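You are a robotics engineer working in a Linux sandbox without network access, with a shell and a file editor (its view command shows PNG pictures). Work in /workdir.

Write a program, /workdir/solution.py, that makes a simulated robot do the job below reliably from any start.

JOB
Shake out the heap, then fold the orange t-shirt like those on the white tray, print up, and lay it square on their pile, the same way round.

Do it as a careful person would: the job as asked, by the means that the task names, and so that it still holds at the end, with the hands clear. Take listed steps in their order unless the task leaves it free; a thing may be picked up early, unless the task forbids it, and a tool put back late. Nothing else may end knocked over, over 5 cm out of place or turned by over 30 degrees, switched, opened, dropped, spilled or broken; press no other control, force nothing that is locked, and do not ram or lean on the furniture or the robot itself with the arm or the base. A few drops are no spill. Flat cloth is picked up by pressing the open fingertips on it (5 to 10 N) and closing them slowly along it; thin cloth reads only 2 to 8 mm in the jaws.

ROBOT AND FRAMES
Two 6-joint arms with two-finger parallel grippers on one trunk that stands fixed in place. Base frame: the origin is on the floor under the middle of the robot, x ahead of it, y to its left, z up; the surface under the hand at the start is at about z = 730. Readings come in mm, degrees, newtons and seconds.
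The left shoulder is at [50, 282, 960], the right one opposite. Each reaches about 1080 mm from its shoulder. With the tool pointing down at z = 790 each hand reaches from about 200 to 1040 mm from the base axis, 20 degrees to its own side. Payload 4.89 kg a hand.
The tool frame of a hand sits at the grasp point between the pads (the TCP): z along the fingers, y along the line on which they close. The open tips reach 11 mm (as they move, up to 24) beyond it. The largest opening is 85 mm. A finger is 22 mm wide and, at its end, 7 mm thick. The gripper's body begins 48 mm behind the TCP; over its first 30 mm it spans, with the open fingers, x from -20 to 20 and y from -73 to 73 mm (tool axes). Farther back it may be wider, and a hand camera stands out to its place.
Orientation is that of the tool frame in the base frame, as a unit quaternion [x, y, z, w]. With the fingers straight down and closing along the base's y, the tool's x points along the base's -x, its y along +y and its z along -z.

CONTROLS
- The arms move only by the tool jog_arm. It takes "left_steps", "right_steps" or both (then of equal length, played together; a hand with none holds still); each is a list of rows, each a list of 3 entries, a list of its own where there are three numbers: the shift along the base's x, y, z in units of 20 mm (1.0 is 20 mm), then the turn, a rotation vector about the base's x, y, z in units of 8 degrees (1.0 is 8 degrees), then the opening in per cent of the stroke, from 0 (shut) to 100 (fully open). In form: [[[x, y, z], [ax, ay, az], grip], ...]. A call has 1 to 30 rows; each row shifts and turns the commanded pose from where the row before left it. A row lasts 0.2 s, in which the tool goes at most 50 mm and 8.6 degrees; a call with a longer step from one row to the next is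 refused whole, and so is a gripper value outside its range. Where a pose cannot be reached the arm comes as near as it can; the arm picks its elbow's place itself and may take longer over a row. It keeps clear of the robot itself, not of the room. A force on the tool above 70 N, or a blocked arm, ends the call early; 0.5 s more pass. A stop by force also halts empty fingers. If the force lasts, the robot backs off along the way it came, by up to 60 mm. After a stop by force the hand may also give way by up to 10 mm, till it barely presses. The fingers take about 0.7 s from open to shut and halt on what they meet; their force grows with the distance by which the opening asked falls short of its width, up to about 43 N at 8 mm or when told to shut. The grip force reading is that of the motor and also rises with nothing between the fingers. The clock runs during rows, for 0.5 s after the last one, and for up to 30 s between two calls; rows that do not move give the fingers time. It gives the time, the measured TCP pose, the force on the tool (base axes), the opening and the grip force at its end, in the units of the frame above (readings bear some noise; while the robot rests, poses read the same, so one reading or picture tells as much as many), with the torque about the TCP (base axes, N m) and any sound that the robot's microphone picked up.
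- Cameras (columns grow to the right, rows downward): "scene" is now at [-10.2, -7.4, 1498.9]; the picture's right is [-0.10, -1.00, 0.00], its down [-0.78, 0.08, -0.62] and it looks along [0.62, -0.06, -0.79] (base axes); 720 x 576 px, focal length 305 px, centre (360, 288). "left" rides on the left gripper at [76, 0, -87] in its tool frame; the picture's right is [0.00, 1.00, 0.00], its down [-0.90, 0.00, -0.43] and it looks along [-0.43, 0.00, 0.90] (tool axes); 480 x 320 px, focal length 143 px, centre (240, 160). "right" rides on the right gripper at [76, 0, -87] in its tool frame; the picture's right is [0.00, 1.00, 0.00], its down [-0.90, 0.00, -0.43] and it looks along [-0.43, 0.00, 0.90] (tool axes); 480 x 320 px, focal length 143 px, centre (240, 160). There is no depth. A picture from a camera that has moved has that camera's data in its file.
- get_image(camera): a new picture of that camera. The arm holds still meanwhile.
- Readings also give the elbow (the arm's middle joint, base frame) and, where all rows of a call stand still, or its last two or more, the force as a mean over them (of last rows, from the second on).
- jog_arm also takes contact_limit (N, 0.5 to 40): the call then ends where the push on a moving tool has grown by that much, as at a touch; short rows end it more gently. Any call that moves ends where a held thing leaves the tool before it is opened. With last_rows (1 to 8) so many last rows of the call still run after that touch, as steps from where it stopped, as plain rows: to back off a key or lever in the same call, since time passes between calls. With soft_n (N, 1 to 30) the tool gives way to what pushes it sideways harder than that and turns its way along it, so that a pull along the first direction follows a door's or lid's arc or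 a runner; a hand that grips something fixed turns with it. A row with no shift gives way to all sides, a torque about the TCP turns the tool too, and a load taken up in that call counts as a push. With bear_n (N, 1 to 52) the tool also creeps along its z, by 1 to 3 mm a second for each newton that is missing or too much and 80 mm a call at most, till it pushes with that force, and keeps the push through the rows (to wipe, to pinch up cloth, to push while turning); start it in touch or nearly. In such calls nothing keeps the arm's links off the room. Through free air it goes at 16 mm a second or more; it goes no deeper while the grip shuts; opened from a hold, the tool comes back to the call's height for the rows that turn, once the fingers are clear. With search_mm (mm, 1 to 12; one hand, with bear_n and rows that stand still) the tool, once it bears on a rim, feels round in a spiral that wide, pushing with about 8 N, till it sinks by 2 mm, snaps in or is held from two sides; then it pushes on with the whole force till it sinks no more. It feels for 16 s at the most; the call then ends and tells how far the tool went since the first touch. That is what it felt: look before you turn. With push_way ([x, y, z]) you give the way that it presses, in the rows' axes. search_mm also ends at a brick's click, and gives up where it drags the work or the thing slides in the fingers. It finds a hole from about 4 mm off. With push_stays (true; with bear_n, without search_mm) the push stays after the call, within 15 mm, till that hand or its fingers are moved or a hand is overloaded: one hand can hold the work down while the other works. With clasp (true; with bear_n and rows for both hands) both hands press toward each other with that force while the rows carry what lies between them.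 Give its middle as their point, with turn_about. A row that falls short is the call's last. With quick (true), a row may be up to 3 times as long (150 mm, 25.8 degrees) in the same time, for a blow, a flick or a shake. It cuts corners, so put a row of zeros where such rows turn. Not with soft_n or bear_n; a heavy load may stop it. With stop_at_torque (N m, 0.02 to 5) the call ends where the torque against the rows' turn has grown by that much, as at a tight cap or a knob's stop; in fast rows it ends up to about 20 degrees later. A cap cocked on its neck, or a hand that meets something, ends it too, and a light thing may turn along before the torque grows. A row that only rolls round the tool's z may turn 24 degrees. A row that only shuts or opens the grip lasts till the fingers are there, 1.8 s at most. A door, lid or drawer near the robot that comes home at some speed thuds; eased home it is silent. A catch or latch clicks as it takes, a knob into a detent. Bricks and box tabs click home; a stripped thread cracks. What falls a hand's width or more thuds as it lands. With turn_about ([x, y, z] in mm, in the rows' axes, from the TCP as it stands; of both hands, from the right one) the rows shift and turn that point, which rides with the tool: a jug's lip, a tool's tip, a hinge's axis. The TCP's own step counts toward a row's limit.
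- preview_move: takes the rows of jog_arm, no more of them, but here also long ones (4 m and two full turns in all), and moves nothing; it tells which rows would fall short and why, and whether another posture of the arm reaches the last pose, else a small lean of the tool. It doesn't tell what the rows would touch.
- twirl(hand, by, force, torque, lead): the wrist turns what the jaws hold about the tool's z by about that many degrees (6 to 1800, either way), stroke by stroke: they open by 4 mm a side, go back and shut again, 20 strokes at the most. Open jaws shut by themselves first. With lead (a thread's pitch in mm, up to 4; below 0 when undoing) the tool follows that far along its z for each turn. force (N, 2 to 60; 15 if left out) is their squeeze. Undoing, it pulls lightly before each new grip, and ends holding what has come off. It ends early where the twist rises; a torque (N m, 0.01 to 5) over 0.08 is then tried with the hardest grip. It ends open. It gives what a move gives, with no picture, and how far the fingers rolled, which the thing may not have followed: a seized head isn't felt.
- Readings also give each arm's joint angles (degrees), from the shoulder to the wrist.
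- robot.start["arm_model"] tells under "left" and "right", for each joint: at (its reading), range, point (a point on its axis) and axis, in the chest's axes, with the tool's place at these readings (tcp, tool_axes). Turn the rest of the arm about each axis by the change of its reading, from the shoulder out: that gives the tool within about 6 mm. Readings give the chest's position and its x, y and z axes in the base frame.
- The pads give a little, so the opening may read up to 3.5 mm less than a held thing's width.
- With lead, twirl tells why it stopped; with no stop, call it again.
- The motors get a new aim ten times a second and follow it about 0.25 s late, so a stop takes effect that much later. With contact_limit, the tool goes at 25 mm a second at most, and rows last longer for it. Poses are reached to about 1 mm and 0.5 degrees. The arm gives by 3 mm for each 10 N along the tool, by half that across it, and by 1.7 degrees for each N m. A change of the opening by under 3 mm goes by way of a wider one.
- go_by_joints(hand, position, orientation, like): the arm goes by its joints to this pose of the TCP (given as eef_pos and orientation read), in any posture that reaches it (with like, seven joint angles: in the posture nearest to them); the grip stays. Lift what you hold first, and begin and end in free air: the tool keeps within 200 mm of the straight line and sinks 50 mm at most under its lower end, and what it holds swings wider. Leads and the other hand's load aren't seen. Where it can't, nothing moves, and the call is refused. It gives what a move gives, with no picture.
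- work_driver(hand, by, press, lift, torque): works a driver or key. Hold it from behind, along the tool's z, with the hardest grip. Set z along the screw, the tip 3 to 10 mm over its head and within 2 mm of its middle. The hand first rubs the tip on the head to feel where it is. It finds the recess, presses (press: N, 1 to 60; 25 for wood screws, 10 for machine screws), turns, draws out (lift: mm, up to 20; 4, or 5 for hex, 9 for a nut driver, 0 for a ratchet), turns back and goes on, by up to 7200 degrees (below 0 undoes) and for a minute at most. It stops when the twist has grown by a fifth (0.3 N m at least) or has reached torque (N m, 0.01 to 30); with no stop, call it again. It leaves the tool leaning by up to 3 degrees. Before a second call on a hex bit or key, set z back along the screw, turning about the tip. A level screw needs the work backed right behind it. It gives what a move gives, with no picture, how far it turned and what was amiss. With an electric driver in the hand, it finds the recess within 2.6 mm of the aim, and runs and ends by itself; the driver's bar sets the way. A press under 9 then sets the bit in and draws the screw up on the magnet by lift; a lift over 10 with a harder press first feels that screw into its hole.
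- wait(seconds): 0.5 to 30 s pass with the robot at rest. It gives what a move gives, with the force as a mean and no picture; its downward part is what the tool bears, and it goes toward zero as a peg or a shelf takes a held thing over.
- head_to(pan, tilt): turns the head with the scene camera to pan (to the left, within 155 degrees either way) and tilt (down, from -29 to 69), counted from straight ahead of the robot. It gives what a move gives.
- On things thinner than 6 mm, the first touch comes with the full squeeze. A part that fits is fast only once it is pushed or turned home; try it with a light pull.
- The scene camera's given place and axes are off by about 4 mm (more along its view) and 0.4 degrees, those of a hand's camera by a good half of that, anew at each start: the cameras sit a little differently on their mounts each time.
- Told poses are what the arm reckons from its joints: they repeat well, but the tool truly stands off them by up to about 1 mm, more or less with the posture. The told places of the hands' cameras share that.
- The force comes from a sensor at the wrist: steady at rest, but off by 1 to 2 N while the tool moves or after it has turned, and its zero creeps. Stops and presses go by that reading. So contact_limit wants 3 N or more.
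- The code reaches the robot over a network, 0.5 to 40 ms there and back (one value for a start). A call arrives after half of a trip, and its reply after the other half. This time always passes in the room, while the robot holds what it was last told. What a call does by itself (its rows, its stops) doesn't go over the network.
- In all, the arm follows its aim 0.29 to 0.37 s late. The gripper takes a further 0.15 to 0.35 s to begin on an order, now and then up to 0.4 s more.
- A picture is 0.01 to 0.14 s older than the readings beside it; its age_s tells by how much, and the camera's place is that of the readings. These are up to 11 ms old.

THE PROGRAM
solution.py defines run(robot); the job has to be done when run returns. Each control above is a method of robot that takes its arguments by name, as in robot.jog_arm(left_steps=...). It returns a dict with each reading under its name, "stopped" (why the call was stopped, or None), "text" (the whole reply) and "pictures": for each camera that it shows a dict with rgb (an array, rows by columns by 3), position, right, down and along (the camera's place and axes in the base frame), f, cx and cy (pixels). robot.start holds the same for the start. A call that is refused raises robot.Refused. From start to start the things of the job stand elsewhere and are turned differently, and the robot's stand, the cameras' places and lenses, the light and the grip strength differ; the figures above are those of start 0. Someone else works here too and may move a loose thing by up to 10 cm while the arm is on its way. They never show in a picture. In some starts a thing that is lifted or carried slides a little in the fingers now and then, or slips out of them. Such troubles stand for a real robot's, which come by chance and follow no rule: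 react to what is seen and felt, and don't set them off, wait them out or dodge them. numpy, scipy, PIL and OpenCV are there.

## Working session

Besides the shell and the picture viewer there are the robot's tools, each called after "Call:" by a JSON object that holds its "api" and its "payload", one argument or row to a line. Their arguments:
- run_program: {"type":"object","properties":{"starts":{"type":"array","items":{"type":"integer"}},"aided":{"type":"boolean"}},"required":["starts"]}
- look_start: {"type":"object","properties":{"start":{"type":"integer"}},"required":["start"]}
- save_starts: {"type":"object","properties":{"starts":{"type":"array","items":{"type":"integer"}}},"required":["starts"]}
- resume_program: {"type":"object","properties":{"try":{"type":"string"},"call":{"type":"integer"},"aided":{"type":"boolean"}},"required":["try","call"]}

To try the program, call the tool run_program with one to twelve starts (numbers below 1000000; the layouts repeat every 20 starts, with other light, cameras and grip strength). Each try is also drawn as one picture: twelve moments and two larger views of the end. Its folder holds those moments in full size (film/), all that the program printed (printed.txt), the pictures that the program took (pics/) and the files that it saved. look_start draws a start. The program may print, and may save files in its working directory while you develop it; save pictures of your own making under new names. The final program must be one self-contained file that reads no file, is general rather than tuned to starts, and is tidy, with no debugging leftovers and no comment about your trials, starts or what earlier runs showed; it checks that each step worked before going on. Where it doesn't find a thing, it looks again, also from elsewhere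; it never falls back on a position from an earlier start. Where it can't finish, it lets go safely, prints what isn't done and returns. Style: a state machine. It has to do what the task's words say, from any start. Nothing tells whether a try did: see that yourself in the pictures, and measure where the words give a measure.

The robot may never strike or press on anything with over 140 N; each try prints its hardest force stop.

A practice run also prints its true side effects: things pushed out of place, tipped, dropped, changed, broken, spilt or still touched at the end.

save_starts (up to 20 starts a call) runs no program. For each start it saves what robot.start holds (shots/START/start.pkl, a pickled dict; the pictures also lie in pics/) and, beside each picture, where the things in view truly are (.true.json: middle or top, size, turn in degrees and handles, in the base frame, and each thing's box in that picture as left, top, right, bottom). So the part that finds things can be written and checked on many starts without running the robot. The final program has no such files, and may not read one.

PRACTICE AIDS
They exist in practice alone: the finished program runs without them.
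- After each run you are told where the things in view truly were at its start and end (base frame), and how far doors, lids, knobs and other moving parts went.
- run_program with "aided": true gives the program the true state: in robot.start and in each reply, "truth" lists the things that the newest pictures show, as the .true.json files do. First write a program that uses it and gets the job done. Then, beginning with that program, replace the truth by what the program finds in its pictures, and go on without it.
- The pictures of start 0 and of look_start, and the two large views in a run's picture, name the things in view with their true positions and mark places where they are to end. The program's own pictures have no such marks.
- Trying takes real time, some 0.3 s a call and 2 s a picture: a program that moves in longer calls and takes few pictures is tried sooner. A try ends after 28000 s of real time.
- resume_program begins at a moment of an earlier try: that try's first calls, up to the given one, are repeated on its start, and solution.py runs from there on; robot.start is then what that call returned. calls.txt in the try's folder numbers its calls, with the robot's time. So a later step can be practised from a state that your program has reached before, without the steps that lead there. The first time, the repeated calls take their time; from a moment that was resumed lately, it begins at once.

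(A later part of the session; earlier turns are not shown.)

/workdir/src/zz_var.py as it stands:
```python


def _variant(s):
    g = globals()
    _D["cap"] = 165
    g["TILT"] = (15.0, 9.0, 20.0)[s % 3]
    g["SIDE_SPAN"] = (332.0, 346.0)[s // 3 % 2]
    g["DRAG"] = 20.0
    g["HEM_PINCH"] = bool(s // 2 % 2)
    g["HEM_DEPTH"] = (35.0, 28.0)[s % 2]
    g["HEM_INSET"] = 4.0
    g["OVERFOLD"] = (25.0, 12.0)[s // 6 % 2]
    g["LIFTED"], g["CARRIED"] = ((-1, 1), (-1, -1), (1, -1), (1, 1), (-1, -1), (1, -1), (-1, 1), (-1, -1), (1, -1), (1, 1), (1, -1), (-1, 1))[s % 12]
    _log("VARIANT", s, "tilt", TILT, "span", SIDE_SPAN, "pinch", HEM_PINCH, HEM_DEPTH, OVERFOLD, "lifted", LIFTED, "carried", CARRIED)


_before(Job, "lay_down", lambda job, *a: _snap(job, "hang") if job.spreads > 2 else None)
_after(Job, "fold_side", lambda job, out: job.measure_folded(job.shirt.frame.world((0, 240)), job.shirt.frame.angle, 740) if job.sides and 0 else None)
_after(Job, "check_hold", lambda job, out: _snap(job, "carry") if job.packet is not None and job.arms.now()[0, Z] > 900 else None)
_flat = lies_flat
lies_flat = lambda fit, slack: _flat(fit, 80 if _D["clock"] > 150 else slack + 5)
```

```bash
cd /workdir; ls; wc -l src/*; cat build.sh; cat src/a_head.py src/b_vision.py
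```

```text
__pycache__
base.py
build.sh
coll.py
exp.py
ids.py
kin.py
mock.py
mock0.py
mont.py
mz.py
ortho.py
pics
pv.py
runs
shots
solution.py
src
src_v3
start0
t1.py
t2.py
t3.py
t4.py
v
   49 src/a_head.py
  189 src/b_vision.py
   45 src/c_things.py
  171 src/d_arms.py
  129 src/e_plan.py
  345 src/f_job.py
  162 src/z_dbg.py
   21 src/zz_var.py
 1111 total
#!/bin/sh
cd /workdir
if [ "$1" = final ]; then cat src/[a-f]_*.py > solution.py; else cat src/[a-f]_*.py src/z_dbg.py src/zz_var.py > solution.py; fi
python3 -m py_compile solution.py && wc -l solution.py
"""Shake out a heaped t-shirt, fold it like those on the pile and lay it on top of them.

Lengths are in mm and angles in degrees, in the robot's base frame.  On the shirt, u runs across
from the centre line and v runs from the top of the collar toward the hem.
"""
import itertools
import math

import cv2
import numpy as np
from scipy.ndimage import gaussian_filter1d
from scipy.spatial import cKDTree
from scipy.spatial.transform import Rotation

HANDS = ("left", "right")
TABLE_Z = 730.0


def unit(angle):
    return np.array([math.cos(math.radians(angle)), math.sin(math.radians(angle))])


def heading(vector):
    return math.degrees(math.atan2(vector[1], vector[0]))


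def wrap(angle, middle=0.0):
    return (angle - middle + 180.0) % 360.0 - 180.0 + middle


def length(vector):
    return np.linalg.norm(vector, axis=-1)


class Frame:
    """A place and direction on the table: v runs along `angle`, u a quarter turn left of it."""

    def __init__(self, origin, angle):
        self.origin, self.angle = np.asarray(origin, float), angle
        self.across, self.along = unit(angle + 90), unit(angle)
        self.axes = np.stack([self.across, self.along])

    def world(self, uv):
        return self.origin + np.asarray(uv, float) @ self.axes

    def local(self, xy):
        return (np.asarray(xy, float) - self.origin) @ self.axes.T


# ---------------------------------------------------------------------------------- pictures

CELL = 2.0
MAP_ORIGIN = np.array([100.0, -800.0])
MAP_XY = MAP_ORIGIN + CELL * np.stack(np.indices((550, 800)), -1)


def to_cell(xy):
    """Map coordinates (column, row) of points on the table."""
    return ((np.asarray(xy, float) - MAP_ORIGIN) / CELL)[..., ::-1]


def map_value(layer, xy):
    column, row = np.moveaxis(np.round(to_cell(xy)).astype(int), -1, 0)
    return layer[np.clip(row, 0, layer.shape[0] - 1), np.clip(column, 0, layer.shape[1] - 1)]


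def map_polygon(points):
    layer = np.zeros(MAP_XY.shape[:2], np.uint8)
    cv2.fillPoly(layer, [np.round(to_cell(points) * 8).astype(np.int32)], 1, shift=3)
    return layer > 0


def grown(mask, by):
    """The mask widened by so many mm, or narrowed if that is negative."""
    size = 2 * round(abs(by) / CELL) + 1
    disc = cv2.getStructuringElement(cv2.MORPH_ELLIPSE, (size, size))
    return (cv2.dilate if by > 0 else cv2.erode)(mask.astype(np.uint8), disc) > 0


def project(picture, points):
    """Pixels (column, row) of points in the base frame."""
    ray = np.asarray(points, float) - picture["position"]
    depth = np.maximum(ray @ picture["along"], 1.0)
    column = picture["cx"] + picture["f"] * (ray @ picture["right"]) / depth
    row = picture["cy"] + picture["f"] * (ray @ picture["down"]) / depth
    return np.stack([column, row], -1) - 0.5


def resample(polygon, step=4.0):
    """Evenly spaced points round a closed polygon, anticlockwise, with their outward normals."""
    if cv2.contourArea(polygon.astype(np.float32), True) < 0:
        polygon = polygon[::-1]
    ring = np.vstack([polygon, polygon[:1]])
    run = np.r_[0, np.cumsum(length(np.diff(ring, axis=0)))]
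    at = np.linspace(0, run[-1], max(12, round(run[-1] / step)), endpoint=False)
    points = np.stack([np.interp(at, run, ring[:, k]) for k in (0, 1)], 1)
    tangent = np.roll(points, -2, 0) - np.roll(points, 2, 0)
    tangent /= np.maximum(length(tangent), 1e-6)[:, None]
    return points, tangent[:, ::-1] * [1, -1]


class Patch:
    """A connected piece of orange cloth on a map, with the print that shows on it."""

    def __init__(self, contour, orange):
        self.mask = cv2.drawContours(np.zeros(orange.shape, np.uint8), [contour], 0, 1, -1) > 0
        outline = MAP_ORIGIN + CELL * contour[:, 0, ::-1].astype(float)
        self.outline, self.normals = resample(gaussian_filter1d(outline, 1.5, axis=0, mode="wrap"))
        self.outline += self.normals * CELL / 2
        self.area = self.mask.sum() * CELL ** 2
        self.centre = MAP_XY[self.mask].mean(0)
        self.logo = None
        count, _, stats, centres = cv2.connectedComponentsWithStats((self.mask & ~orange).astype(np.uint8))
        if count > 1:
            biggest = 1 + np.argmax(stats[1:, cv2.CC_STAT_AREA])
            if stats[biggest, cv2.CC_STAT_AREA] * CELL ** 2 > 1800:
                self.logo = MAP_ORIGIN + CELL * centres[biggest, ::-1]


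class View:
    """A picture laid out as a map on a level plane, or on any other plane given by its points."""

    def __init__(self, picture, z=TABLE_Z + 4, points=None):
        if points is None:
            points = np.dstack([MAP_XY, np.full(MAP_XY.shape[:2], z)])
        pixels = project(picture, points).astype(np.float32)
        rgb = cv2.GaussianBlur(picture["rgb"].astype(np.float32), (0, 0), 0.5)
        clear = picture.get("clear", np.ones(rgb.shape[:2], np.uint8))
        self.rgb = cv2.remap(rgb, pixels, None, cv2.INTER_LINEAR)
        self.seen = cv2.remap(clear, pixels, None, cv2.INTER_NEAREST) > 0
        red, green = self.rgb[..., 0], self.rgb[..., 1]
        self.orange = self.seen & (red - green > 0.17 * (red + green) + 3)

    def patches(self, within, least_area=6000):
        """The pieces of orange cloth inside a region, largest first."""
        orange = self.orange & within
        closed = grown(grown(orange, 2), -2).astype(np.uint8)
        contours, _ = cv2.findContours(closed, cv2.RETR_EXTERNAL, cv2.CHAIN_APPROX_NONE)
        found = [Patch(c, orange) for c in contours if cv2.contourArea(c) * CELL ** 2 > least_area]
        return sorted(found, key=lambda patch: -patch.area)

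    def shift_of(self, patch, near, radius=90.0, search=30.0):
        """How far this view shows the patch moved near a point, and the share that then differs."""
        column, row = np.round(to_cell(near)).astype(int)
        r, s = round(radius / CELL), round(search / CELL)

        def window(layer, half):
            return cv2.getRectSubPix(layer.astype(np.float32), (2 * half + 1,) * 2, (float(column), float(row)))

        weight = window(self.seen & (length(MAP_XY - near) < radius), r)
        now, before = window(self.orange, r), window(patch.mask, r + s)
        differ = cv2.matchTemplate(before, weight * (1 - 2 * now), cv2.TM_CCORR) + (weight * now).sum()
        differ /= max(weight.sum(), 1.0)
        shifts = (s - np.stack(np.indices(differ.shape), -1)) * CELL
        best = np.unravel_index(np.argmin(differ + 3e-4 * length(shifts)), differ.shape)
        return shifts[best], float(differ[best])


# --------------------------------------------------------------------------- the shirt's shape

HALF_SHAPE = {"neck": (52, 0), "shoulder": (150, 46), "sleeve": (262, 140), "cuff": (206, 214),
              "armpit": (170, 203), "hem": (173, 478)}
SHIRT_HALF_WIDTH, SHIRT_LENGTH = HALF_SHAPE["hem"]
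HALF_OUTLINE = np.array(list(HALF_SHAPE.values()), float)
SHAPE = np.vstack([HALF_OUTLINE, HALF_OUTLINE[::-1] * [-1, 1], [[0, 14]]])
SHAPE_POINTS, SHAPE_NORMALS = resample(SHAPE, 8.0)


class ShirtFit:
    """The flat shirt's outline, laid where it best follows the outline of a patch."""

    def __init__(self, patch, guess=None):
        self.patch, self.tree = patch, cKDTree(patch.outline)
        frames = [self.settle(frame) for frame in ([guess] if guess else self.proposals())]
        self.frame = max(frames, key=self.merit)
        self.followed = self.pairs(self.frame, 13.0)[0]
        flat = map_polygon(self.frame.world(SHAPE))
        self.overlap = (flat & patch.mask).sum() / (flat | patch.mask).sum()

    def proposals(self, count=10):
        """The places on which most pairs of like-facing outline points agree."""
        points, normals = self.patch.outline[::2], self.patch.normals[::2]
        peaks = []
        for angle in range(0, 360, 4):
            axes = Frame((0, 0), angle).axes
            i, j = np.nonzero(normals @ (SHAPE_NORMALS @ axes).T > 0.96)
            middle = np.array([0, SHIRT_LENGTH / 2])
            bins = (points[i] - (SHAPE_POINTS[j] - middle) @ axes - self.patch.centre) / 6 + 60
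            bins = bins[((bins >= 0) & (bins < 120)).all(1)].astype(int)
            votes = np.bincount(bins[:, 0] * 120 + bins[:, 1], minlength=120 * 120).reshape(120, 120)
            votes = cv2.GaussianBlur(votes.astype(np.float32), (0, 0), 1.2)
            peak = np.array(np.unravel_index(votes.argmax(), votes.shape))
            peaks.append((votes.max(), Frame(self.patch.centre + (peak - 59.5) * 6 - middle @ axes, angle)))
        tops = [peak for k, peak in enumerate(peaks) if peak[0] >= max(peaks[k - 1][0], peaks[(k + 1) % len(peaks)][0])]
        return [frame for _, frame in sorted(tops, key=lambda peak: -peak[0])[:count]]

    def pairs(self, frame, within):
        gap, nearest = self.tree.query(frame.world(SHAPE_POINTS))
        alike = ((SHAPE_NORMALS @ frame.axes) * self.patch.normals[nearest]).sum(1) > 0.7
        return (gap < within) & alike, nearest

    def settle(self, frame):
        for within in (25, 20, 15, 12, 10, 10):
            good, nearest = self.pairs(frame, within)
            if good.sum() < 8:
                break
            points, normals = frame.world(SHAPE_POINTS[good]), self.patch.normals[nearest[good]]
            pivot = points.mean(0)
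            arm = (points - pivot) / 200
            rows = np.c_[normals, arm[:, 0] * normals[:, 1] - arm[:, 1] * normals[:, 0]]
            gaps = ((self.patch.outline[nearest[good]] - points) * normals).sum(1)
            step = np.linalg.solve(rows.T @ rows + 0.3 * np.eye(3), rows.T @ gaps)
            turned = Frame(pivot + step[:2], frame.angle + math.degrees(step[2] / 200))
            frame = Frame(turned.world(Frame(pivot, frame.angle).local(frame.origin)), turned.angle)
        return frame

    def merit(self, frame):
        outside = self.patch.mask & ~map_polygon(frame.world(SHAPE))
        return self.pairs(frame, 10.0)[0].sum() * 8.0 - outside.sum() * CELL ** 2 / 80

    def outermost(self, near, way, narrow=0.004):
        """The outline's point that lies farthest out in a direction, about a place; all in (u, v)."""
        points = self.frame.local(self.patch.outline)
        aside, out = Frame(near, heading(way)).local(points).T
        return points[np.argmax(out - narrow * aside ** 2)]


def tips_of(patch, span=9):
    """The pointed places of a patch's outline: position, inward direction and angle."""
    points = patch.outline
    ahead, behind = np.roll(points, -span, 0) - points, np.roll(points, span, 0) - points
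    cross = ahead[:, 0] * behind[:, 1] - ahead[:, 1] * behind[:, 0]
    angle = np.degrees(np.arctan2(cross, (ahead * behind).sum(1))) % 360
    sharpest = np.min([np.roll(angle, k) for k in range(-span, span + 1)], 0)
    inward = (ahead + behind) / np.maximum(length(ahead + behind), 1e-6)[:, None]
    return [(points[k], inward[k], angle[k]) for k in np.nonzero((angle == sharpest) & (angle < 145))[0]]
```

```bash
cd /workdir; cat src/c_things.py src/d_arms.py
```

```text
# ------------------------------------------------------------------- folded things and the table

class Box:
    """The rectangle that a folded patch forms; its frame sits in the middle, v as near `angle` as may be."""

    def __init__(self, patch, angle):
        self.patch = patch
        facing = np.degrees(np.arctan2(patch.normals[:, 1], patch.normals[:, 0]))
        turns = angle + np.arange(-45.0, 45.0, 0.5)
        off = wrap(4 * (facing - turns[:, None])) / 4
        frame = Frame(patch.centre, turns[np.exp(-(off / 7) ** 2).sum(1).argmax()])
        points, normals = frame.local(patch.outline), patch.normals @ frame.axes.T

        def edge(axis, sign, rank):
            facing_it = sign * normals[:, axis] > 0.7
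            return sign * np.percentile(sign * points[facing_it, axis], rank)

        low, high = np.array([edge(0, -1, 50), edge(1, -1, 80)]), np.array([edge(0, 1, 50), edge(1, 1, 50)])
        self.frame, self.size = Frame(frame.world((low + high) / 2), frame.angle), high - low
        self.stick_out = float(np.maximum(points - high, low - points).max())
        self.corners = self.frame.world(self.size / 2 * [[-1, -1], [1, -1], [1, 1], [-1, 1]])
        inside = map_polygon(self.corners)
        self.fill = (inside & patch.mask).sum() / (inside | patch.mask).sum()


def printed_box(patch):
    """The box of a shirt folded print up, v running from its collar to the fold; the print is nearer the fold."""
    if patch.logo is None:
        return None
    return Box(patch, heading(patch.logo - Box(patch, 0.0).frame.origin))


def bare_table(view, around):
    """The evenly coloured part of a map that surrounds a patch, with the patch itself."""
    shade = cv2.GaussianBlur(np.log(view.rgb + 10), (0, 0), 1.5)
    slope = np.hypot(*np.gradient(shade, axis=(0, 1))).max(-1) / CELL
    tint = shade[..., 1] - shade[..., 2]
    beside = grown(around.mask, 70) & ~grown(around.mask, 30)
    even = view.seen & (slope < 0.008) & (abs(tint - np.median(tint[beside])) < 0.1) & ~view.orange
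    _, labels = cv2.connectedComponents(grown(even, -8).astype(np.uint8))
    votes = np.bincount(labels[beside], minlength=2)
    table = grown(labels == 1 + votes[1:].argmax(), 12) | grown(around.mask, 30)
    return grown(grown(table, 30), -30)


# ------------------------------------------------------------------------------------ the arms
# A stance holds a row for each hand: where its fingertips are, its turn about the upright,
# how far the fingers lean toward +x and +y, and its opening in per cent.

XY, Z, YAW, LEAN, GRIP = slice(0, 2), 2, 3, slice(4, 6), 6
FINGERTIP = 23.0
STROKE = 85.0
CAMERA_OUT, CAMERA_BACK = 76.0, 110.0
SHOULDERS = np.array([[60.0, 420.0, 960.0], [60.0, -420.0, 960.0]])
FINGERS_DOWN = Rotation.from_quat([0, 1, 0, 0])


class Setback(Exception):
    """A step did not go as planned."""


def stance(points, z, grip, line=None, lean=(0.0, 0.0), splay=0.0):
    """Both hands over two points, cameras outward, closing across the line from the right hand to the left.

    Splay leans the wrists apart along that line.
    """
    points = np.asarray(points, float)
    line = wrap(heading(points[0] - points[1]) if line is None else line, 90)
    both = np.zeros((2, 7))
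    both[:, XY], both[:, Z], both[:, GRIP] = points, z, grip
    both[:, LEAN] = lean + np.outer([-splay, splay], unit(line))
    both[:, YAW] = line - 180, line
    return both


def shifted(both, by=(0.0, 0.0), up=0.0, grip=None):
    both = both.copy()
    both[:, XY] += by
    both[:, Z] += up
    if grip is not None:
        both[:, GRIP] = grip
    return both


def ends(centre, line, span):
    """Points for the left and the right hand, so far apart on a line through the centre."""
    return np.asarray(centre, float) + np.outer([0.5, -0.5], unit(line)) * span


def tool_turns(poses):
    lean = np.c_[poses[:, LEAN][:, ::-1] * [1, -1], np.zeros(len(poses))]
    yaw = np.outer(poses[:, YAW], [0, 0, 1])
    return Rotation.from_rotvec(lean, degrees=True) * Rotation.from_rotvec(yaw, degrees=True) * FINGERS_DOWN


def overreach(poses, shoulder):
    """By how many mm the wrist would lie too far out (or, below 0, too near), and the way outward."""
    pointing = tool_turns(poses).apply([0, 0, 1])
    wrist = poses[:, :3] - 265 * pointing - shoulder
    outward = wrist[:, :2] / length(wrist[:, :2])[:, None]
    lean = np.arctan2((pointing[:, :2] * outward).sum(1), -pointing[:, 2])
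    out = np.sqrt(np.maximum(length(wrist[:, :2]) ** 2 - 134 ** 2, 0))
    distance = np.hypot(out - 100 * np.cos(lean), wrist[:, 2] - 100 * np.sin(lean))
    return distance - np.clip(distance, 153, 795), outward


def within_reach(poses, shoulder):
    """The poses, turned back where the wrist would meet its stop and leaning where the arm would not reach."""
    poses, side = poses.copy(), np.sign(shoulder[1])
    out = poses[:, XY] - shoulder[:2]
    swing = -np.degrees(side * np.arctan2(out[:, 1], out[:, 0]) + np.arcsin(np.minimum(134 / length(out), 1)))
    poses[:, YAW] = side * (np.clip(swing + side * poses[:, YAW], -166, 166) - swing)
    for _ in range(20):
        excess, outward = overreach(poses, shoulder)
        poses[:, LEAN] += outward * np.clip(excess / 5, -4, 4)[:, None]
    return poses


def between(first, last, count=60):
    """Stances from one to another; the line between the hands turns and stretches evenly."""
    share = np.linspace(0, 1, count)
    path = first + (last - first) * share[:, None, None]
    lines = [both[0, XY] - both[1, XY] for both in (first, last)]
    angle = np.radians(np.interp(share, [0, 1], [wrap(heading(line), 90) for line in lines]))
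    half = np.c_[np.cos(angle), np.sin(angle)] * np.interp(share, [0, 1], length(lines))[:, None] / 2
    path[:, :, XY] = path[:, :, XY].mean(1, keepdims=True) + np.stack([half, -half], 1)
    return path


class Arms:
    """Moves both hands through stances and takes pictures."""

    def __init__(self, robot):
        self.robot, self.reading = robot, robot.start
        self.grips = np.where(self.read("opening") > 15, self.read("opening") / STROKE * 100, 0).clip(0, 100)

    def read(self, name):
        return np.array([self.reading[f"{hand}_{name}"] for hand in HANDS], float)

    def now(self):
        turns = Rotation.from_quat(self.read("orientation"))
        pointing = turns.apply([0, 0, 1])
        both = np.zeros((2, 7))
        both[:, :3], both[:, GRIP] = self.read("eef_pos") + FINGERTIP * pointing, self.grips
        sideways = np.maximum(length(pointing[:, :2]), 1e-9)
        both[:, LEAN] = pointing[:, :2] * (np.degrees(np.arctan2(sideways, -pointing[:, 2])) / sideways)[:, None]
        joints = self.read("joint angles")
        yaw = (tool_turns(both).inv() * turns).as_rotvec(degrees=True)[:, 2]
        both[:, YAW] = wrap(-yaw, (joints[:, -1] - joints[:, 0]) * [1, -1])
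        return both

    def holding(self):
        return (self.grips == 0) & (self.read("opening") > 1.0)

    def rows(self, stops, step, turn):
        """The rows of jog_arm for each hand that lead through the stops, and where the fingertips end."""
        rows, here = ([], []), self.now()
        for stop in stops:
            path = between(here, stop)
            tracks = [within_reach(path[:, k], SHOULDERS[k]) for k in (0, 1)]
            if not rows[0]:
                tracks = [track + np.outer(np.linspace(1, 0, len(track)), here[k] - track[0])
                          for k, track in enumerate(tracks)]
            effort = np.max([np.maximum(length(shift) / step, length(spin) / turn)
                             for shift, spin in map(self.steps, tracks)], 0)
            done = np.r_[0, np.cumsum(effort + 1e-6)]
            marks = np.linspace(0, done[-1], math.ceil(done[-1]) + 1)
            for hand_rows, track, grip in zip(rows, tracks, stop[:, GRIP].round(1).tolist()):
                poses = np.stack([np.interp(marks, done, column) for column in track.T], 1)
                for shift, spin in zip(*self.steps(poses)):
                    hand_rows.append([(shift / 20).round(4).tolist(), (spin / 8).round(4).tolist(), grip])
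            here = stop
        return rows

    @staticmethod
    def steps(poses):
        turns = tool_turns(poses)
        centres = poses[:, :3] - FINGERTIP * turns.apply([0, 0, 1])
        return np.diff(centres, axis=0), (turns[1:] * turns[:-1].inv()).as_rotvec(degrees=True)

    def jog(self, left, right, **options):
        """Plays the rows; tells why they were stopped, or None."""
        for first in range(0, len(left), 30):
            part = left[first:first + 30], right[first:first + 30]
            try:
                self.reading = self.robot.jog_arm(left_steps=part[0], right_steps=part[1], **options)
            except self.robot.Refused as refusal:
                raise Setback(f"a move was refused: {refusal}") from refusal
            if self.reading["stopped"]:
                return self.reading["stopped"]
            self.grips = np.array([hand_rows[-1][2] for hand_rows in part])
        return None

    def move(self, *stops, step=48.0, **options):
        """Goes through the stances and checks that the last one was reached."""
        stopped = self.jog(*self.rows(stops, step, 25.0 if options.get("quick") else 8.3), **options)
        if stopped:
            raise Setback(f"a move was stopped: {stopped}")
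        if not options and length(self.now()[:, :3] - stops[-1][:, :3]).max() > 15:
            raise Setback("an arm fell short")

    def can_reach(self, *stops):
        left, right = self.rows(stops, 200.0, 30.0)
        return "short" not in self.robot.preview_move(left_steps=left[:30], right_steps=right[:30])["text"]

    def picture(self, camera):
        picture = dict(self.robot.get_image(camera=camera)["pictures"][camera])
        for name in ("position", "right", "down", "along"):
            picture[name] = np.asarray(picture[name], float)
        if camera in HANDS:
            row, column = np.indices(picture["rgb"].shape[:2])
            below, aside = row - picture["cy"], abs(column - picture["cx"])
            picture["clear"] = ((below < 16) | (below < 62) & (aside > 105)).astype(np.uint8)
        return picture
```

```bash
cd /workdir; cat src/e_plan.py
```

```text
# ------------------------------------------------------------------------------------ planning

HEAP_AREA = 45000


class Hold:
    """Two places on the cloth's edge, for the left and the right hand, each with its way into the cloth."""

    def __init__(self, kind, corners, inward, narrow=0.006):
        self.kind, self.narrow = kind, narrow
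        self.corners, self.inward = np.array(corners, float), np.array(inward, float)
        self.span = length(self.corners[0] - self.corners[1])

    def swapped(self):
        return Hold(self.kind, self.corners[::-1], self.inward[::-1], self.narrow)

    def natural(self):
        """The same hold with the left hand on the left."""
        return self if self.corners[0, 1] > self.corners[1, 1] else self.swapped()

    def in_reach(self):
        both = stance(self.corners + 25 * self.inward, TABLE_Z, 0)
        upright = all(abs(overreach(both[k:k + 1], SHOULDERS[k])[0][0]) < 12 for k in (0, 1))
        return upright and -25 < both[1, YAW] < 215


MARKS = {"sleeve": ((1, 0), 0.003), "hem": ((1, 1), 0.006), "shoulder": ((0, -1), 0.06)}


def mark(fit, name, side):
    """Where a corner of the shirt lies on one side, in (u, v), and the way from it into the cloth."""
    way, narrow = MARKS[name]
    near = (125, 34) if name == "shoulder" else HALF_SHAPE[name]
    way = np.multiply(way, (side, 1))
    return fit.outermost(np.multiply(near, (side, 1)), way, narrow), -way / length(way)


def hold_on(fit, kind, *names_and_sides):
    corners, inward = zip(*[mark(fit, name, side) for name, side in names_and_sides])
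    return Hold(kind, fit.frame.world(corners), inward @ fit.frame.axes, 0.004)


def side_hold(fit, side):
    return hold_on(fit, "side", ("sleeve", side), ("hem", side))


def shortfalls(fit):
    """By how many mm each sleeve, each side of the body and the hem are shorter than on a flat shirt."""
    sleeves, hems, tops = [np.array([mark(fit, name, side)[0] for side in (1, -1)]) for name in MARKS]
    return (HALF_SHAPE["sleeve"][0] - abs(sleeves[:, 0]), SHIRT_LENGTH - 33 - (hems - tops)[:, 1],
            2 * SHIRT_HALF_WIDTH - length(hems[0] - hems[1]))


def lies_flat(fit, slack):
    sleeves, body, hem = shortfalls(fit)
    return fit.overlap > 0.95 - slack / 500 and max(*sleeves, *body, hem) < slack


def corner_holds(patch, released):
    """Pairs of pointed places, those first that are most likely neighbouring corners of the shirt."""
    cloth, options = MAP_XY[patch.mask][::7], []
    for first, second in itertools.combinations(tips_of(patch), 2):
        hold = Hold("corners", [first[0], second[0]], [first[1], second[1]]).natural()
        line = Frame(hold.corners[0], heading(hold.corners[0] - hold.corners[1]))
        beyond = (line.local(cloth)[:, 0] > 0).mean()
        score = -abs(hold.span - 335) / 120 - 5 * min(beyond, 1 - beyond)
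        score -= sum(max(tip[2] - 100, 0) / 50 for tip in (first, second))
        if released is not None:
            line = Frame(released[0], heading(released[0] - released[1]))
            depth = abs(line.local(hold.corners)[:, 0]) / max(abs(line.local(cloth)[:, 0]).max(), 100)
            score += 1.5 * depth.max() + depth.min()
        if hold.span > 200:
            options.append((score, hold))
    return [hold for _, hold in sorted(options, key=lambda option: -option[0])]


def rim_holds(patch):
    """Pairs of opposite places on the rim of a heap, the widest first."""
    holds = []
    for line in range(30, 151, 10):
        way = unit(line)
        out, aside = (patch.outline - patch.centre) @ way, (patch.outline - patch.centre) @ unit(line + 90)
        corners = [patch.outline[np.argmax(sign * out - 0.006 * aside ** 2)] for sign in (1, -1)]
        holds.append(Hold("rim", corners, [-way, way]))
    return sorted(holds, key=lambda hold: -hold.span)


def holds_for(fit, released):
    """The holds that would help to spread the shirt, the most useful first."""
    holds = []
    if fit.overlap > 0.72:
        sleeves, _, hem = shortfalls(fit)
        right = 1 if fit.patch.logo is None else -1
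        first = right if sleeves[(1 - right) // 2] < 25 else -right
        holds += [side_hold(fit, side) for side in (first, -first) if sleeves[(1 - side) // 2] < 85]
        if hem < 60:
            hold = hold_on(fit, "corners", ("hem", 1), ("hem", -1)).natural()
            holds += [hold, hold.swapped()]
    if fit.patch.area > HEAP_AREA:
        holds += corner_holds(fit.patch, released)
    return holds + rim_holds(fit.patch)


def corner_in(view, near, inward, narrow, radius=65.0):
    """The outermost cloth near an expected corner, or None if the view shows no corner there."""
    points = MAP_XY[grown(grown(view.orange, -2), 2) & (length(MAP_XY - near) < radius)]
    if len(points) < 60:
        return None
    aside, out = Frame(near, heading(-inward)).local(points).T
    corner = points[np.argsort(narrow * aside ** 2 - out)[:4]].mean(0) - inward * CELL
    return corner if length(corner - near) < radius - 10 else None


def best_place(free, shape, wanted):
    """The point near the wanted one about which a shape lies well within the free table."""
    room = cv2.distanceTransform(free.astype(np.uint8), cv2.DIST_L2, 5) * CELL
    room -= cv2.distanceTransform((~free).astype(np.uint8), cv2.DIST_L2, 5) * CELL
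    places = wanted + np.mgrid[-160:161:10, -160:161:10].reshape(2, -1).T
    margin = np.minimum(map_value(room, places[:, None] + shape).min(1), 40)
    return places[np.argmax(margin - 0.15 * length(places - wanted))]


def meeting_point(cameras, points):
    """Where the sight lines from the cameras through the points come nearest to each other."""
    ways = np.asarray(points) - cameras
    across = [np.eye(3) - np.outer(way, way) / (way @ way) for way in ways]
    return np.linalg.solve(sum(across), sum(a @ camera for a, camera in zip(across, cameras)))
```

```bash
cd /workdir; cat src/f_job.py
```

```text
# ------------------------------------------------------------------------------------- the job

PARKED = stance([[520, 430], [520, -330]], 1110, 100)
HOVER_Z, SHAKE_Z = 850.0, 1275.0
LAY_ANGLE = -70.0
PRESS = 7.0
SHAKE = [(40, -85), (0, 0), (40, -85), (0, 0), (0, 0)]
HEM_DEPTH, FOLD_LEAN, HEM_INSET, OVERFOLD = 35.0, 40.0, 7.0, 30.0
BRUSH, DRAG, SPLAY, SIDE_SPAN, LAY_STEP, FOLD_DEPTH = 25.0, 30.0, 12.0, 330.0, 48.0, 36.0
TILT, HEM_PINCH, LIFTED, CARRIED, COLLAR_DEPTH = 12.0, False, -1, -1, 55.0
MOST_SPREADS = 14


class Job:
    """The state machine: each state is a method that returns the next state."""

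    def __init__(self, robot):
        self.arms = Arms(robot)
        self.pile = self.pile_z = self.pile_zone = self.table = self.layout = self.stage = None
        self.shirt = self.hold = self.released = self.sides = self.packet = None
        self.spreads = self.strokes = 0

    # ---- looking

    def look_over(self, hand, point, z, height, yaw):
        """A picture from straight above a point, with the other hand parked."""
        both, k = PARKED.copy(), HANDS.index(hand)
        both[k, XY] = point + (CAMERA_OUT - 0.06 * height) * unit(yaw)
        both[k, Z], both[k, YAW] = z + height - CAMERA_BACK, yaw
        self.arms.move(both)
        return self.arms.picture(hand)

    def measure_pile(self, near):
        """Finds the pile's height by its print, seen from two places, then its outline at that height."""
        guess = self.pile_z or TABLE_Z + 60
        pictures = [self.look_over("right", near + (0, aside), guess, 330, 0) for aside in (-150, 0)]
        around = length(MAP_XY - near) < 260

        def printed(picture, z):
            patches = [patch for patch in View(picture, z).patches(around) if patch.logo is not None]
            if not patches:
                raise Setback("the pile is not in sight")
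            return min(patches, key=lambda patch: length(patch.centre - near))

        logos = [(*printed(picture, guess).logo, guess) for picture in pictures]
        self.pile_z = meeting_point(np.array([picture["position"] for picture in pictures]), logos)[2]
        self.pile = printed_box(printed(pictures[-1], self.pile_z - 6))

    def shirt_in(self, picture, z=TABLE_Z + 4):
        patches = View(picture, z).patches(grown(self.table, 20) & ~self.pile_zone)
        if not patches:
            raise Setback("the shirt is not in sight")
        return patches[0]

    def find_shirt(self):
        """Looks over the table with the hands out of the way, and at a heap from straight above."""
        self.arms.move(PARKED)
        patch = self.shirt_in(self.arms.picture("scene"))
        if patch.area < HEAP_AREA:
            patch = self.shirt_in(self.look_over("left", patch.centre - (15, 0), TABLE_Z, 420, 0), TABLE_Z + 15)
        return patch

    def measure_folded(self, near, angle, z):
        picture = self.look_over("left", near, z, 370, wrap(angle - 90, -180) + 180)
        return Box(self.shirt_in(picture, z), angle)

    def find_corners(self, hold, z=HOVER_Z):
        """Hovers over the hold and finds its corners anew with the hands' cameras."""
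        over = stance(hold.corners + 25 * hold.inward, z, 100)
        self.arms.move(shifted(over, up=110), over)
        corners = [corner_in(View(self.arms.picture(hand), TABLE_Z + 8), corner, inward, hold.narrow)
                   for hand, corner, inward in zip(HANDS, hold.corners, hold.inward)]
        if any(corner is None for corner in corners):
            raise Setback("the cloth is not where it was seen")
        return np.array(corners)

    # ---- handling cloth

    def press(self, down):
        """Sets the fingertips on the cloth with a light force."""
        arms = self.arms
        arms.move(shifted(down, up=90), shifted(down, up=24))
        zero, sink = arms.read("wrist_force")[:, 2], 24.0
        for _ in range(8):
            arms.move(shifted(arms.now(), up=-sink), step=13.0)
            missing = PRESS - (arms.read("wrist_force")[:, 2] - zero)
            if (abs(missing) < 2.5).all():
                return arms.now()
            sink = np.clip(missing / 1.8, -4, 4)
        raise Setback("the fingertips do not bear on the cloth")

    def stroke(self, points, goals, line):
        """Draws the cloth along the table under the fingertips."""
        end = shifted(self.press(stance(points, TABLE_Z + 2, 15, line)), goals - points)
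        self.arms.move(end, end, shifted(end, up=130), step=22.0)

    def pinch(self, down, slide=(0.0, 0.0)):
        """Presses the open fingertips on the cloth and closes them; sliding keeps one finger in place."""
        down = self.press(down)
        closing = [shifted(down, np.multiply(slide, share), share, down[:, GRIP] * (1 - share))
                   for share in (0.2, 0.4, 0.6, 0.8, 1, 1)]
        self.arms.move(*closing, shifted(closing[-1], up=10))
        self.check_hold()

    def check_hold(self):
        if not self.arms.holding().all():
            raise Setback("the cloth is not in both hands")

    def aloft(self, span, tilt):
        """The hands high over the stage, the left one higher by the tilt of the line between them."""
        level, rise = span * unit(tilt)
        return stance(ends(self.stage - (20, 0), 90, level), SHAKE_Z + np.array([rise, -rise]) / 2, 0)

    def stretch(self, span, most, tilt):
        """Parts the hands in small steps until the cloth between them is taut; gives their distance."""
        arms = self.arms
        zero, pull = arms.read("wrist_force")[:, 1], 0.0
        while span < most and pull < 1.3:
            span = min(span + (22 if pull < 0.6 else 12), most)
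            arms.move(self.aloft(span, tilt))
            self.check_hold()
            pull = np.mean((zero - arms.read("wrist_force")[:, 1]) * [1, -1])
        return span - 6 * max(pull - 1.2, 0)

    def let_go(self, way, width=40.0, brush=None):
        """Opens the fingers and draws them off the cloth's edge."""
        brush = BRUSH if brush is None else brush
        opened = shifted(self.arms.now(), grip=width / STROKE * 100)
        clear = shifted(opened, brush * way, 4)
        self.arms.move(opened, clear, shifted(clear, 10 * way, 50), shifted(clear, 10 * way, 130))

    def lay_down(self, points, way, hang, height, drag=0.0, lean=0.0):
        """Lowers the hanging shirt while drawing it along the table, so that it lies out behind the hands."""
        lead = (points - points.mean(0)) @ way

        def at(back, up, slant):
            return stance(points - np.outer(back + lead, way), TABLE_Z + up + lead, 0, lean=-slant * way)

        over = at(hang + drag + 25, max(hang + 40, SHAKE_Z - TABLE_Z), lean)
        self.arms.move(over, over, over, at(hang + drag + 25, hang + 25, lean))
        self.arms.move(at(hang + drag - 140, hang - 110, lean), at(lead.max(), height + lead.max(), 0),
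                       stance(points, TABLE_Z + height, 0), step=LAY_STEP)
        self.released = points
        self.let_go(way)

    def lay_on_stage(self, span):
        self.lay_down(ends((max(self.stage[0] - 150, 375), self.stage[1]), 90, span), unit(180), 440, 15)

    # ---- states

    def survey(self):
        """Finds the pile, the heap and the free table."""
        self.arms.move(PARKED)
        view = View(self.arms.picture("scene"))
        patches = view.patches(MAP_XY[..., 0] < 1000, 15000)
        piles = [patch for patch in patches if patch.logo is not None and printed_box(patch).fill > 0.85]
        if not piles or len(patches) < 2:
            raise Setback("the pile or the heap is not in sight")
        pile = max(piles, key=lambda patch: printed_box(patch).fill)
        heap = next(patch for patch in patches if patch is not pile)
        self.measure_pile(pile.centre * 0.92)
        self.pile_zone = grown(pile.mask, 14)
        self.table = bare_table(view, heap)
        free = self.table & ~grown(map_polygon(self.pile.corners), 25)
        middle = np.array([0, SHIRT_LENGTH / 2])
        centre = best_place(free, Frame((0, 0), LAY_ANGLE).world(SHAPE_POINTS - middle), np.array([595, 205]))
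        self.layout = Frame(Frame(centre, LAY_ANGLE).world(-middle), LAY_ANGLE)
        self.stage = best_place(free, np.array([[-190, -290], [-190, 290], [250, 0]]), np.array([520, 200]))
        return self.inspect

    def inspect(self):
        """Decides by the shirt's outline whether it can be folded or must be spread again."""
        patch = self.find_shirt()
        fit = self.shirt = ShirtFit(patch)
        in_place = abs(wrap(fit.frame.angle - LAY_ANGLE)) < 15 and length(fit.frame.origin - self.layout.origin) < 90
        if patch.logo is None and in_place and fit.overlap > 0.78:
            sleeves, body, hem = shortfalls(fit)
            if self.strokes and lies_flat(fit, 30 + 15 * max(self.spreads - 3, 0)):
                self.sides = [1, -1]
                return self.fold_side
            if self.strokes < 2 and max(sleeves) < 70:
                self.strokes += 1
                return self.smooth_sleeves if self.strokes > 1 and max(sleeves) > 20 else self.smooth_hem
        for self.hold in holds_for(fit, self.released):
            down = stance(self.hold.corners + 25 * self.hold.inward, TABLE_Z + 20, 50)
            if self.hold.in_reach() and self.arms.can_reach(shifted(down, up=200), down):
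                return self.shake_out
        raise Setback("the shirt is out of reach")

    def shake_out(self):
        """Lifts the shirt by two places on its edge, draws it taut, shakes it and lays it out."""
        hold, arms = self.hold, self.arms
        self.spreads, self.strokes = self.spreads + 1, 0
        heaped, width = hold.kind == "rim", 38 if hold.kind == "side" else 42
        corners = self.find_corners(hold, HOVER_Z + 50 * heaped)
        line = Frame(corners[1], heading(corners[0] - corners[1]))
        into = np.sign(hold.inward.sum(0) @ line.across) * line.across * (not heaped)
        points = corners + hold.inward * ([[18], [25]] if hold.kind == "side" else 25)
        span = max(length(points[0] - points[1]), 150)
        points = ends(points.mean(0), heading(points[0] - points[1]), span)
        self.pinch(stance(points, TABLE_Z + (4 if heaped else 0.5), width / STROKE * 100), into * width / 2)
        most, tilt = (SIDE_SPAN, TILT) if hold.kind == "side" else (540, 0)
        span = np.clip(span - 15, 170, most)
        arms.move(shifted(arms.now(), up=200), self.aloft(span, tilt))
        self.check_hold()
        span = self.stretch(span, most, tilt)
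        taut = self.aloft(span, tilt)
        arms.move(taut, *[shifted(taut, (ahead, 0), up) for ahead, up in SHAKE], step=145.0, quick=True)
        self.check_hold()
        if hold.kind == "side":
            sleeve, hem = self.layout.world([np.subtract(HALF_SHAPE["sleeve"], (37, 0)), np.subtract(HALF_SHAPE["hem"], (37, 18))])
            line = heading(sleeve - hem)
            self.lay_down(ends((sleeve + hem) / 2, line, span), unit(line - 90 + tilt), 460, 14, DRAG, 30)
        else:
            self.lay_on_stage(span)
        return self.inspect

    def smooth_hem(self):
        """Draws the hem out along the table, which pulls the pleats out of the body."""
        fit, arms = self.shirt, self.arms
        frame, body = fit.frame, shortfalls(fit)[1]
        corners = frame.local(self.find_corners(hold_on(fit, "corners", ("hem", 1), ("hem", -1))))
        inset = np.array([[22, 20], [-22, 20]])
        reach = (corners[:, 1] + body).mean() + np.clip(body.min(), 15, 50)
        points = frame.world(corners - inset)
        goals = frame.world([[SHIRT_HALF_WIDTH + 2, reach], [-SHIRT_HALF_WIDTH - 2, reach]] - inset)
        if HEM_PINCH:
            self.pinch(stance(points, TABLE_Z + 0.5, 42, frame.angle + 90), -18 * frame.along)
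            arms.move(stance((points + goals) / 2 - 30 * frame.along, TABLE_Z + 70, 0, frame.angle + 90),
                      stance(goals - 18 * frame.along, TABLE_Z + 12, 0), step=25.0)
            self.let_go(frame.along)
        else:
            self.stroke(points, goals, frame.angle + 90)
        return self.inspect

    def smooth_sleeves(self):
        """Draws both sleeves outward along the table."""
        fit = self.shirt
        frame = fit.frame
        tips = self.find_corners(hold_on(fit, "corners", ("sleeve", 1), ("sleeve", -1)))
        inset = np.outer([24, -24], frame.across)
        goals = frame.world(np.add(HALF_SHAPE["sleeve"], (8, 0)) * [[1, 1], [-1, 1]])
        self.stroke(tips - inset, goals - inset, frame.angle + 90)
        return self.inspect

    def fold_side(self):
        """Turns one side with its sleeve over onto the back."""
        side, fit, arms = self.sides.pop(0), self.shirt, self.arms
        frame, hold = fit.frame, side_hold(fit, side)
        out, line = side * frame.across, frame.angle + 180
        corners = self.find_corners(hold)
        depth = np.array([40.0, HEM_DEPTH])
        width = depth + 2
        anchors = corners - np.outer(depth, out) - np.outer([0, 18], frame.along)
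        self.pinch(stance(anchors + np.outer(width / 2, out), TABLE_Z + 0.5, width / STROKE * 100, line),
                   -np.outer(width / 2, out))
        flap = abs(frame.local(hold.corners)[:, 0]) - depth - self.pile.size[0] / 2 + (0, HEM_INSET)
        over = flap + (10, OVERFOLD)

        def at(inward, height, lean):
            return stance(anchors - np.outer(inward, out), TABLE_Z + height, 0, line, lean * out)

        arms.move(at(over, 0.9 * over + 8, FOLD_LEAN / 2), at(2 * over - 9, 28, FOLD_LEAN),
                  at(2 * flap - 9, np.array([24, 19]), FOLD_LEAN), step=30.0)
        self.check_hold()
        self.let_go(-out, 22)
        return self.fold_side if self.sides else self.fold_half

    def fold_half(self):
        """Carries one end of the strip over to the other."""
        frame, arms = self.shirt.frame, self.arms
        strip = self.measure_folded(frame.world((0, SHIRT_LENGTH / 2)), frame.angle, TABLE_Z + 10)
        frame, (wide, long) = strip.frame, strip.size
        depth, way = 50.0 if LIFTED < 0 else 40.0, -LIFTED * frame.along
        width = depth - 6 if LIFTED < 0 else depth + 2
        anchors = frame.world([[side * (wide / 2 - 26), LIFTED * (long / 2 - depth)] for side in (1, -1)])
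        self.pinch(stance(anchors - width / 2 * way, TABLE_Z + 3, width / STROKE * 100, splay=SPLAY), width / 2 * way)
        behind = np.clip(488 - long, 10, 18) if CARRIED < 0 else np.clip(500 - long, 25, 60)
        flap = (long - LIFTED * behind) / 2 - depth

        def at(onward, height, lean):
            return stance(anchors + onward * way, TABLE_Z + height, 0, lean=-lean * way * (LIFTED < 0), splay=SPLAY)

        arms.move(at(flap, 0.95 * flap + 8, FOLD_LEAN / 2), at(2 * flap - 5, 55, FOLD_LEAN),
                  at(2 * flap + 8, 28, FOLD_LEAN), step=30.0)
        self.check_hold()
        self.let_go(way, 30)
        self.packet = Frame(frame.world((0, -LIFTED * long / 4)), frame.angle + 180 * (LIFTED < 0))
        return self.stack

    def stack(self):
        """Lifts the folded shirt by one end and lays it on the pile."""
        arms = self.arms
        self.measure_pile(self.pile.frame.origin)
        packet = self.measure_folded(self.packet.origin, self.packet.angle, TABLE_Z + 18)
        (wide, long), depth = packet.size, FOLD_DEPTH if CARRIED > 0 else COLLAR_DEPTH
        grips = np.array([[side * (wide / 2 - 28), CARRIED * (long / 2 - depth)] for side in (-1, 1)])
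        points = packet.frame.world(grips * [-LIFTED, 1])
        way, width = -CARRIED * packet.frame.along, depth + (8 if CARRIED > 0 else 2)
        self.pinch(stance(points - width / 2 * way, TABLE_Z + 4, width / STROKE * 100, splay=SPLAY), width / 2 * way)
        hang, onward = long - depth + 15, CARRIED * self.pile.frame.along
        raised = stance(points + 0.9 * hang * way, TABLE_Z + hang + 20, 0, splay=SPLAY)
        grips[:, 1] = 4 + CARRIED * (long / 2 - depth + 15)
        end = stance(self.pile.frame.world(grips), self.pile_z + 18, 0, lean=28 * self.pile.frame.along, splay=SPLAY)
        start = stance(end[:, XY] - (hang + (35 if CARRIED > 0 else 15)) * onward, self.pile_z + hang + 20, 0,
                       lean=-32 * onward * (CARRIED < 0), splay=SPLAY)
        over = shifted(start, up=40)
        beside = shifted(over, (max(430 - over[:, 0].mean(), 0), 0))
        arms.move(raised, shifted(raised, up=over[0, Z] - raised[0, Z]), beside, over, over, over, step=35.0)
        self.check_hold()
        arms.move(start, end, step=25.0)
        if CARRIED < 0:
            self.let_go(onward, 34)
        else:
            opened = shifted(arms.now(), grip=40)
            arms.move(opened, shifted(opened, -15 * onward, 45), shifted(opened, -70 * onward, 150))
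        return self.finish

    def recover(self):
        """Lays down what the hands still hold and draws them clear."""
        arms = self.arms
        now = arms.now()
        if arms.holding().any() and now[:, Z].max() > TABLE_Z + 80:
            self.lay_on_stage(max(length(np.subtract(*now[:, XY])), 220))
        else:
            opened = shifted(now, up=5, grip=60)
            arms.move(opened, shifted(opened, (40, 0), 40), shifted(opened, (60, 0), max(HOVER_Z + 60 - now[:, Z].min(), 40)))
        return self.inspect if self.layout else self.survey

    def finish(self):
        self.arms.move(PARKED)
        return None


def run(robot):
    job = Job(robot)
    state, setbacks = job.survey, 0
    while state and setbacks < 8 and job.spreads <= MOST_SPREADS:
        try:
            state = state()
        except Setback as setback:
            print(f"{state.__name__}: {setback}")
            state, setbacks = job.recover, setbacks + 1
```

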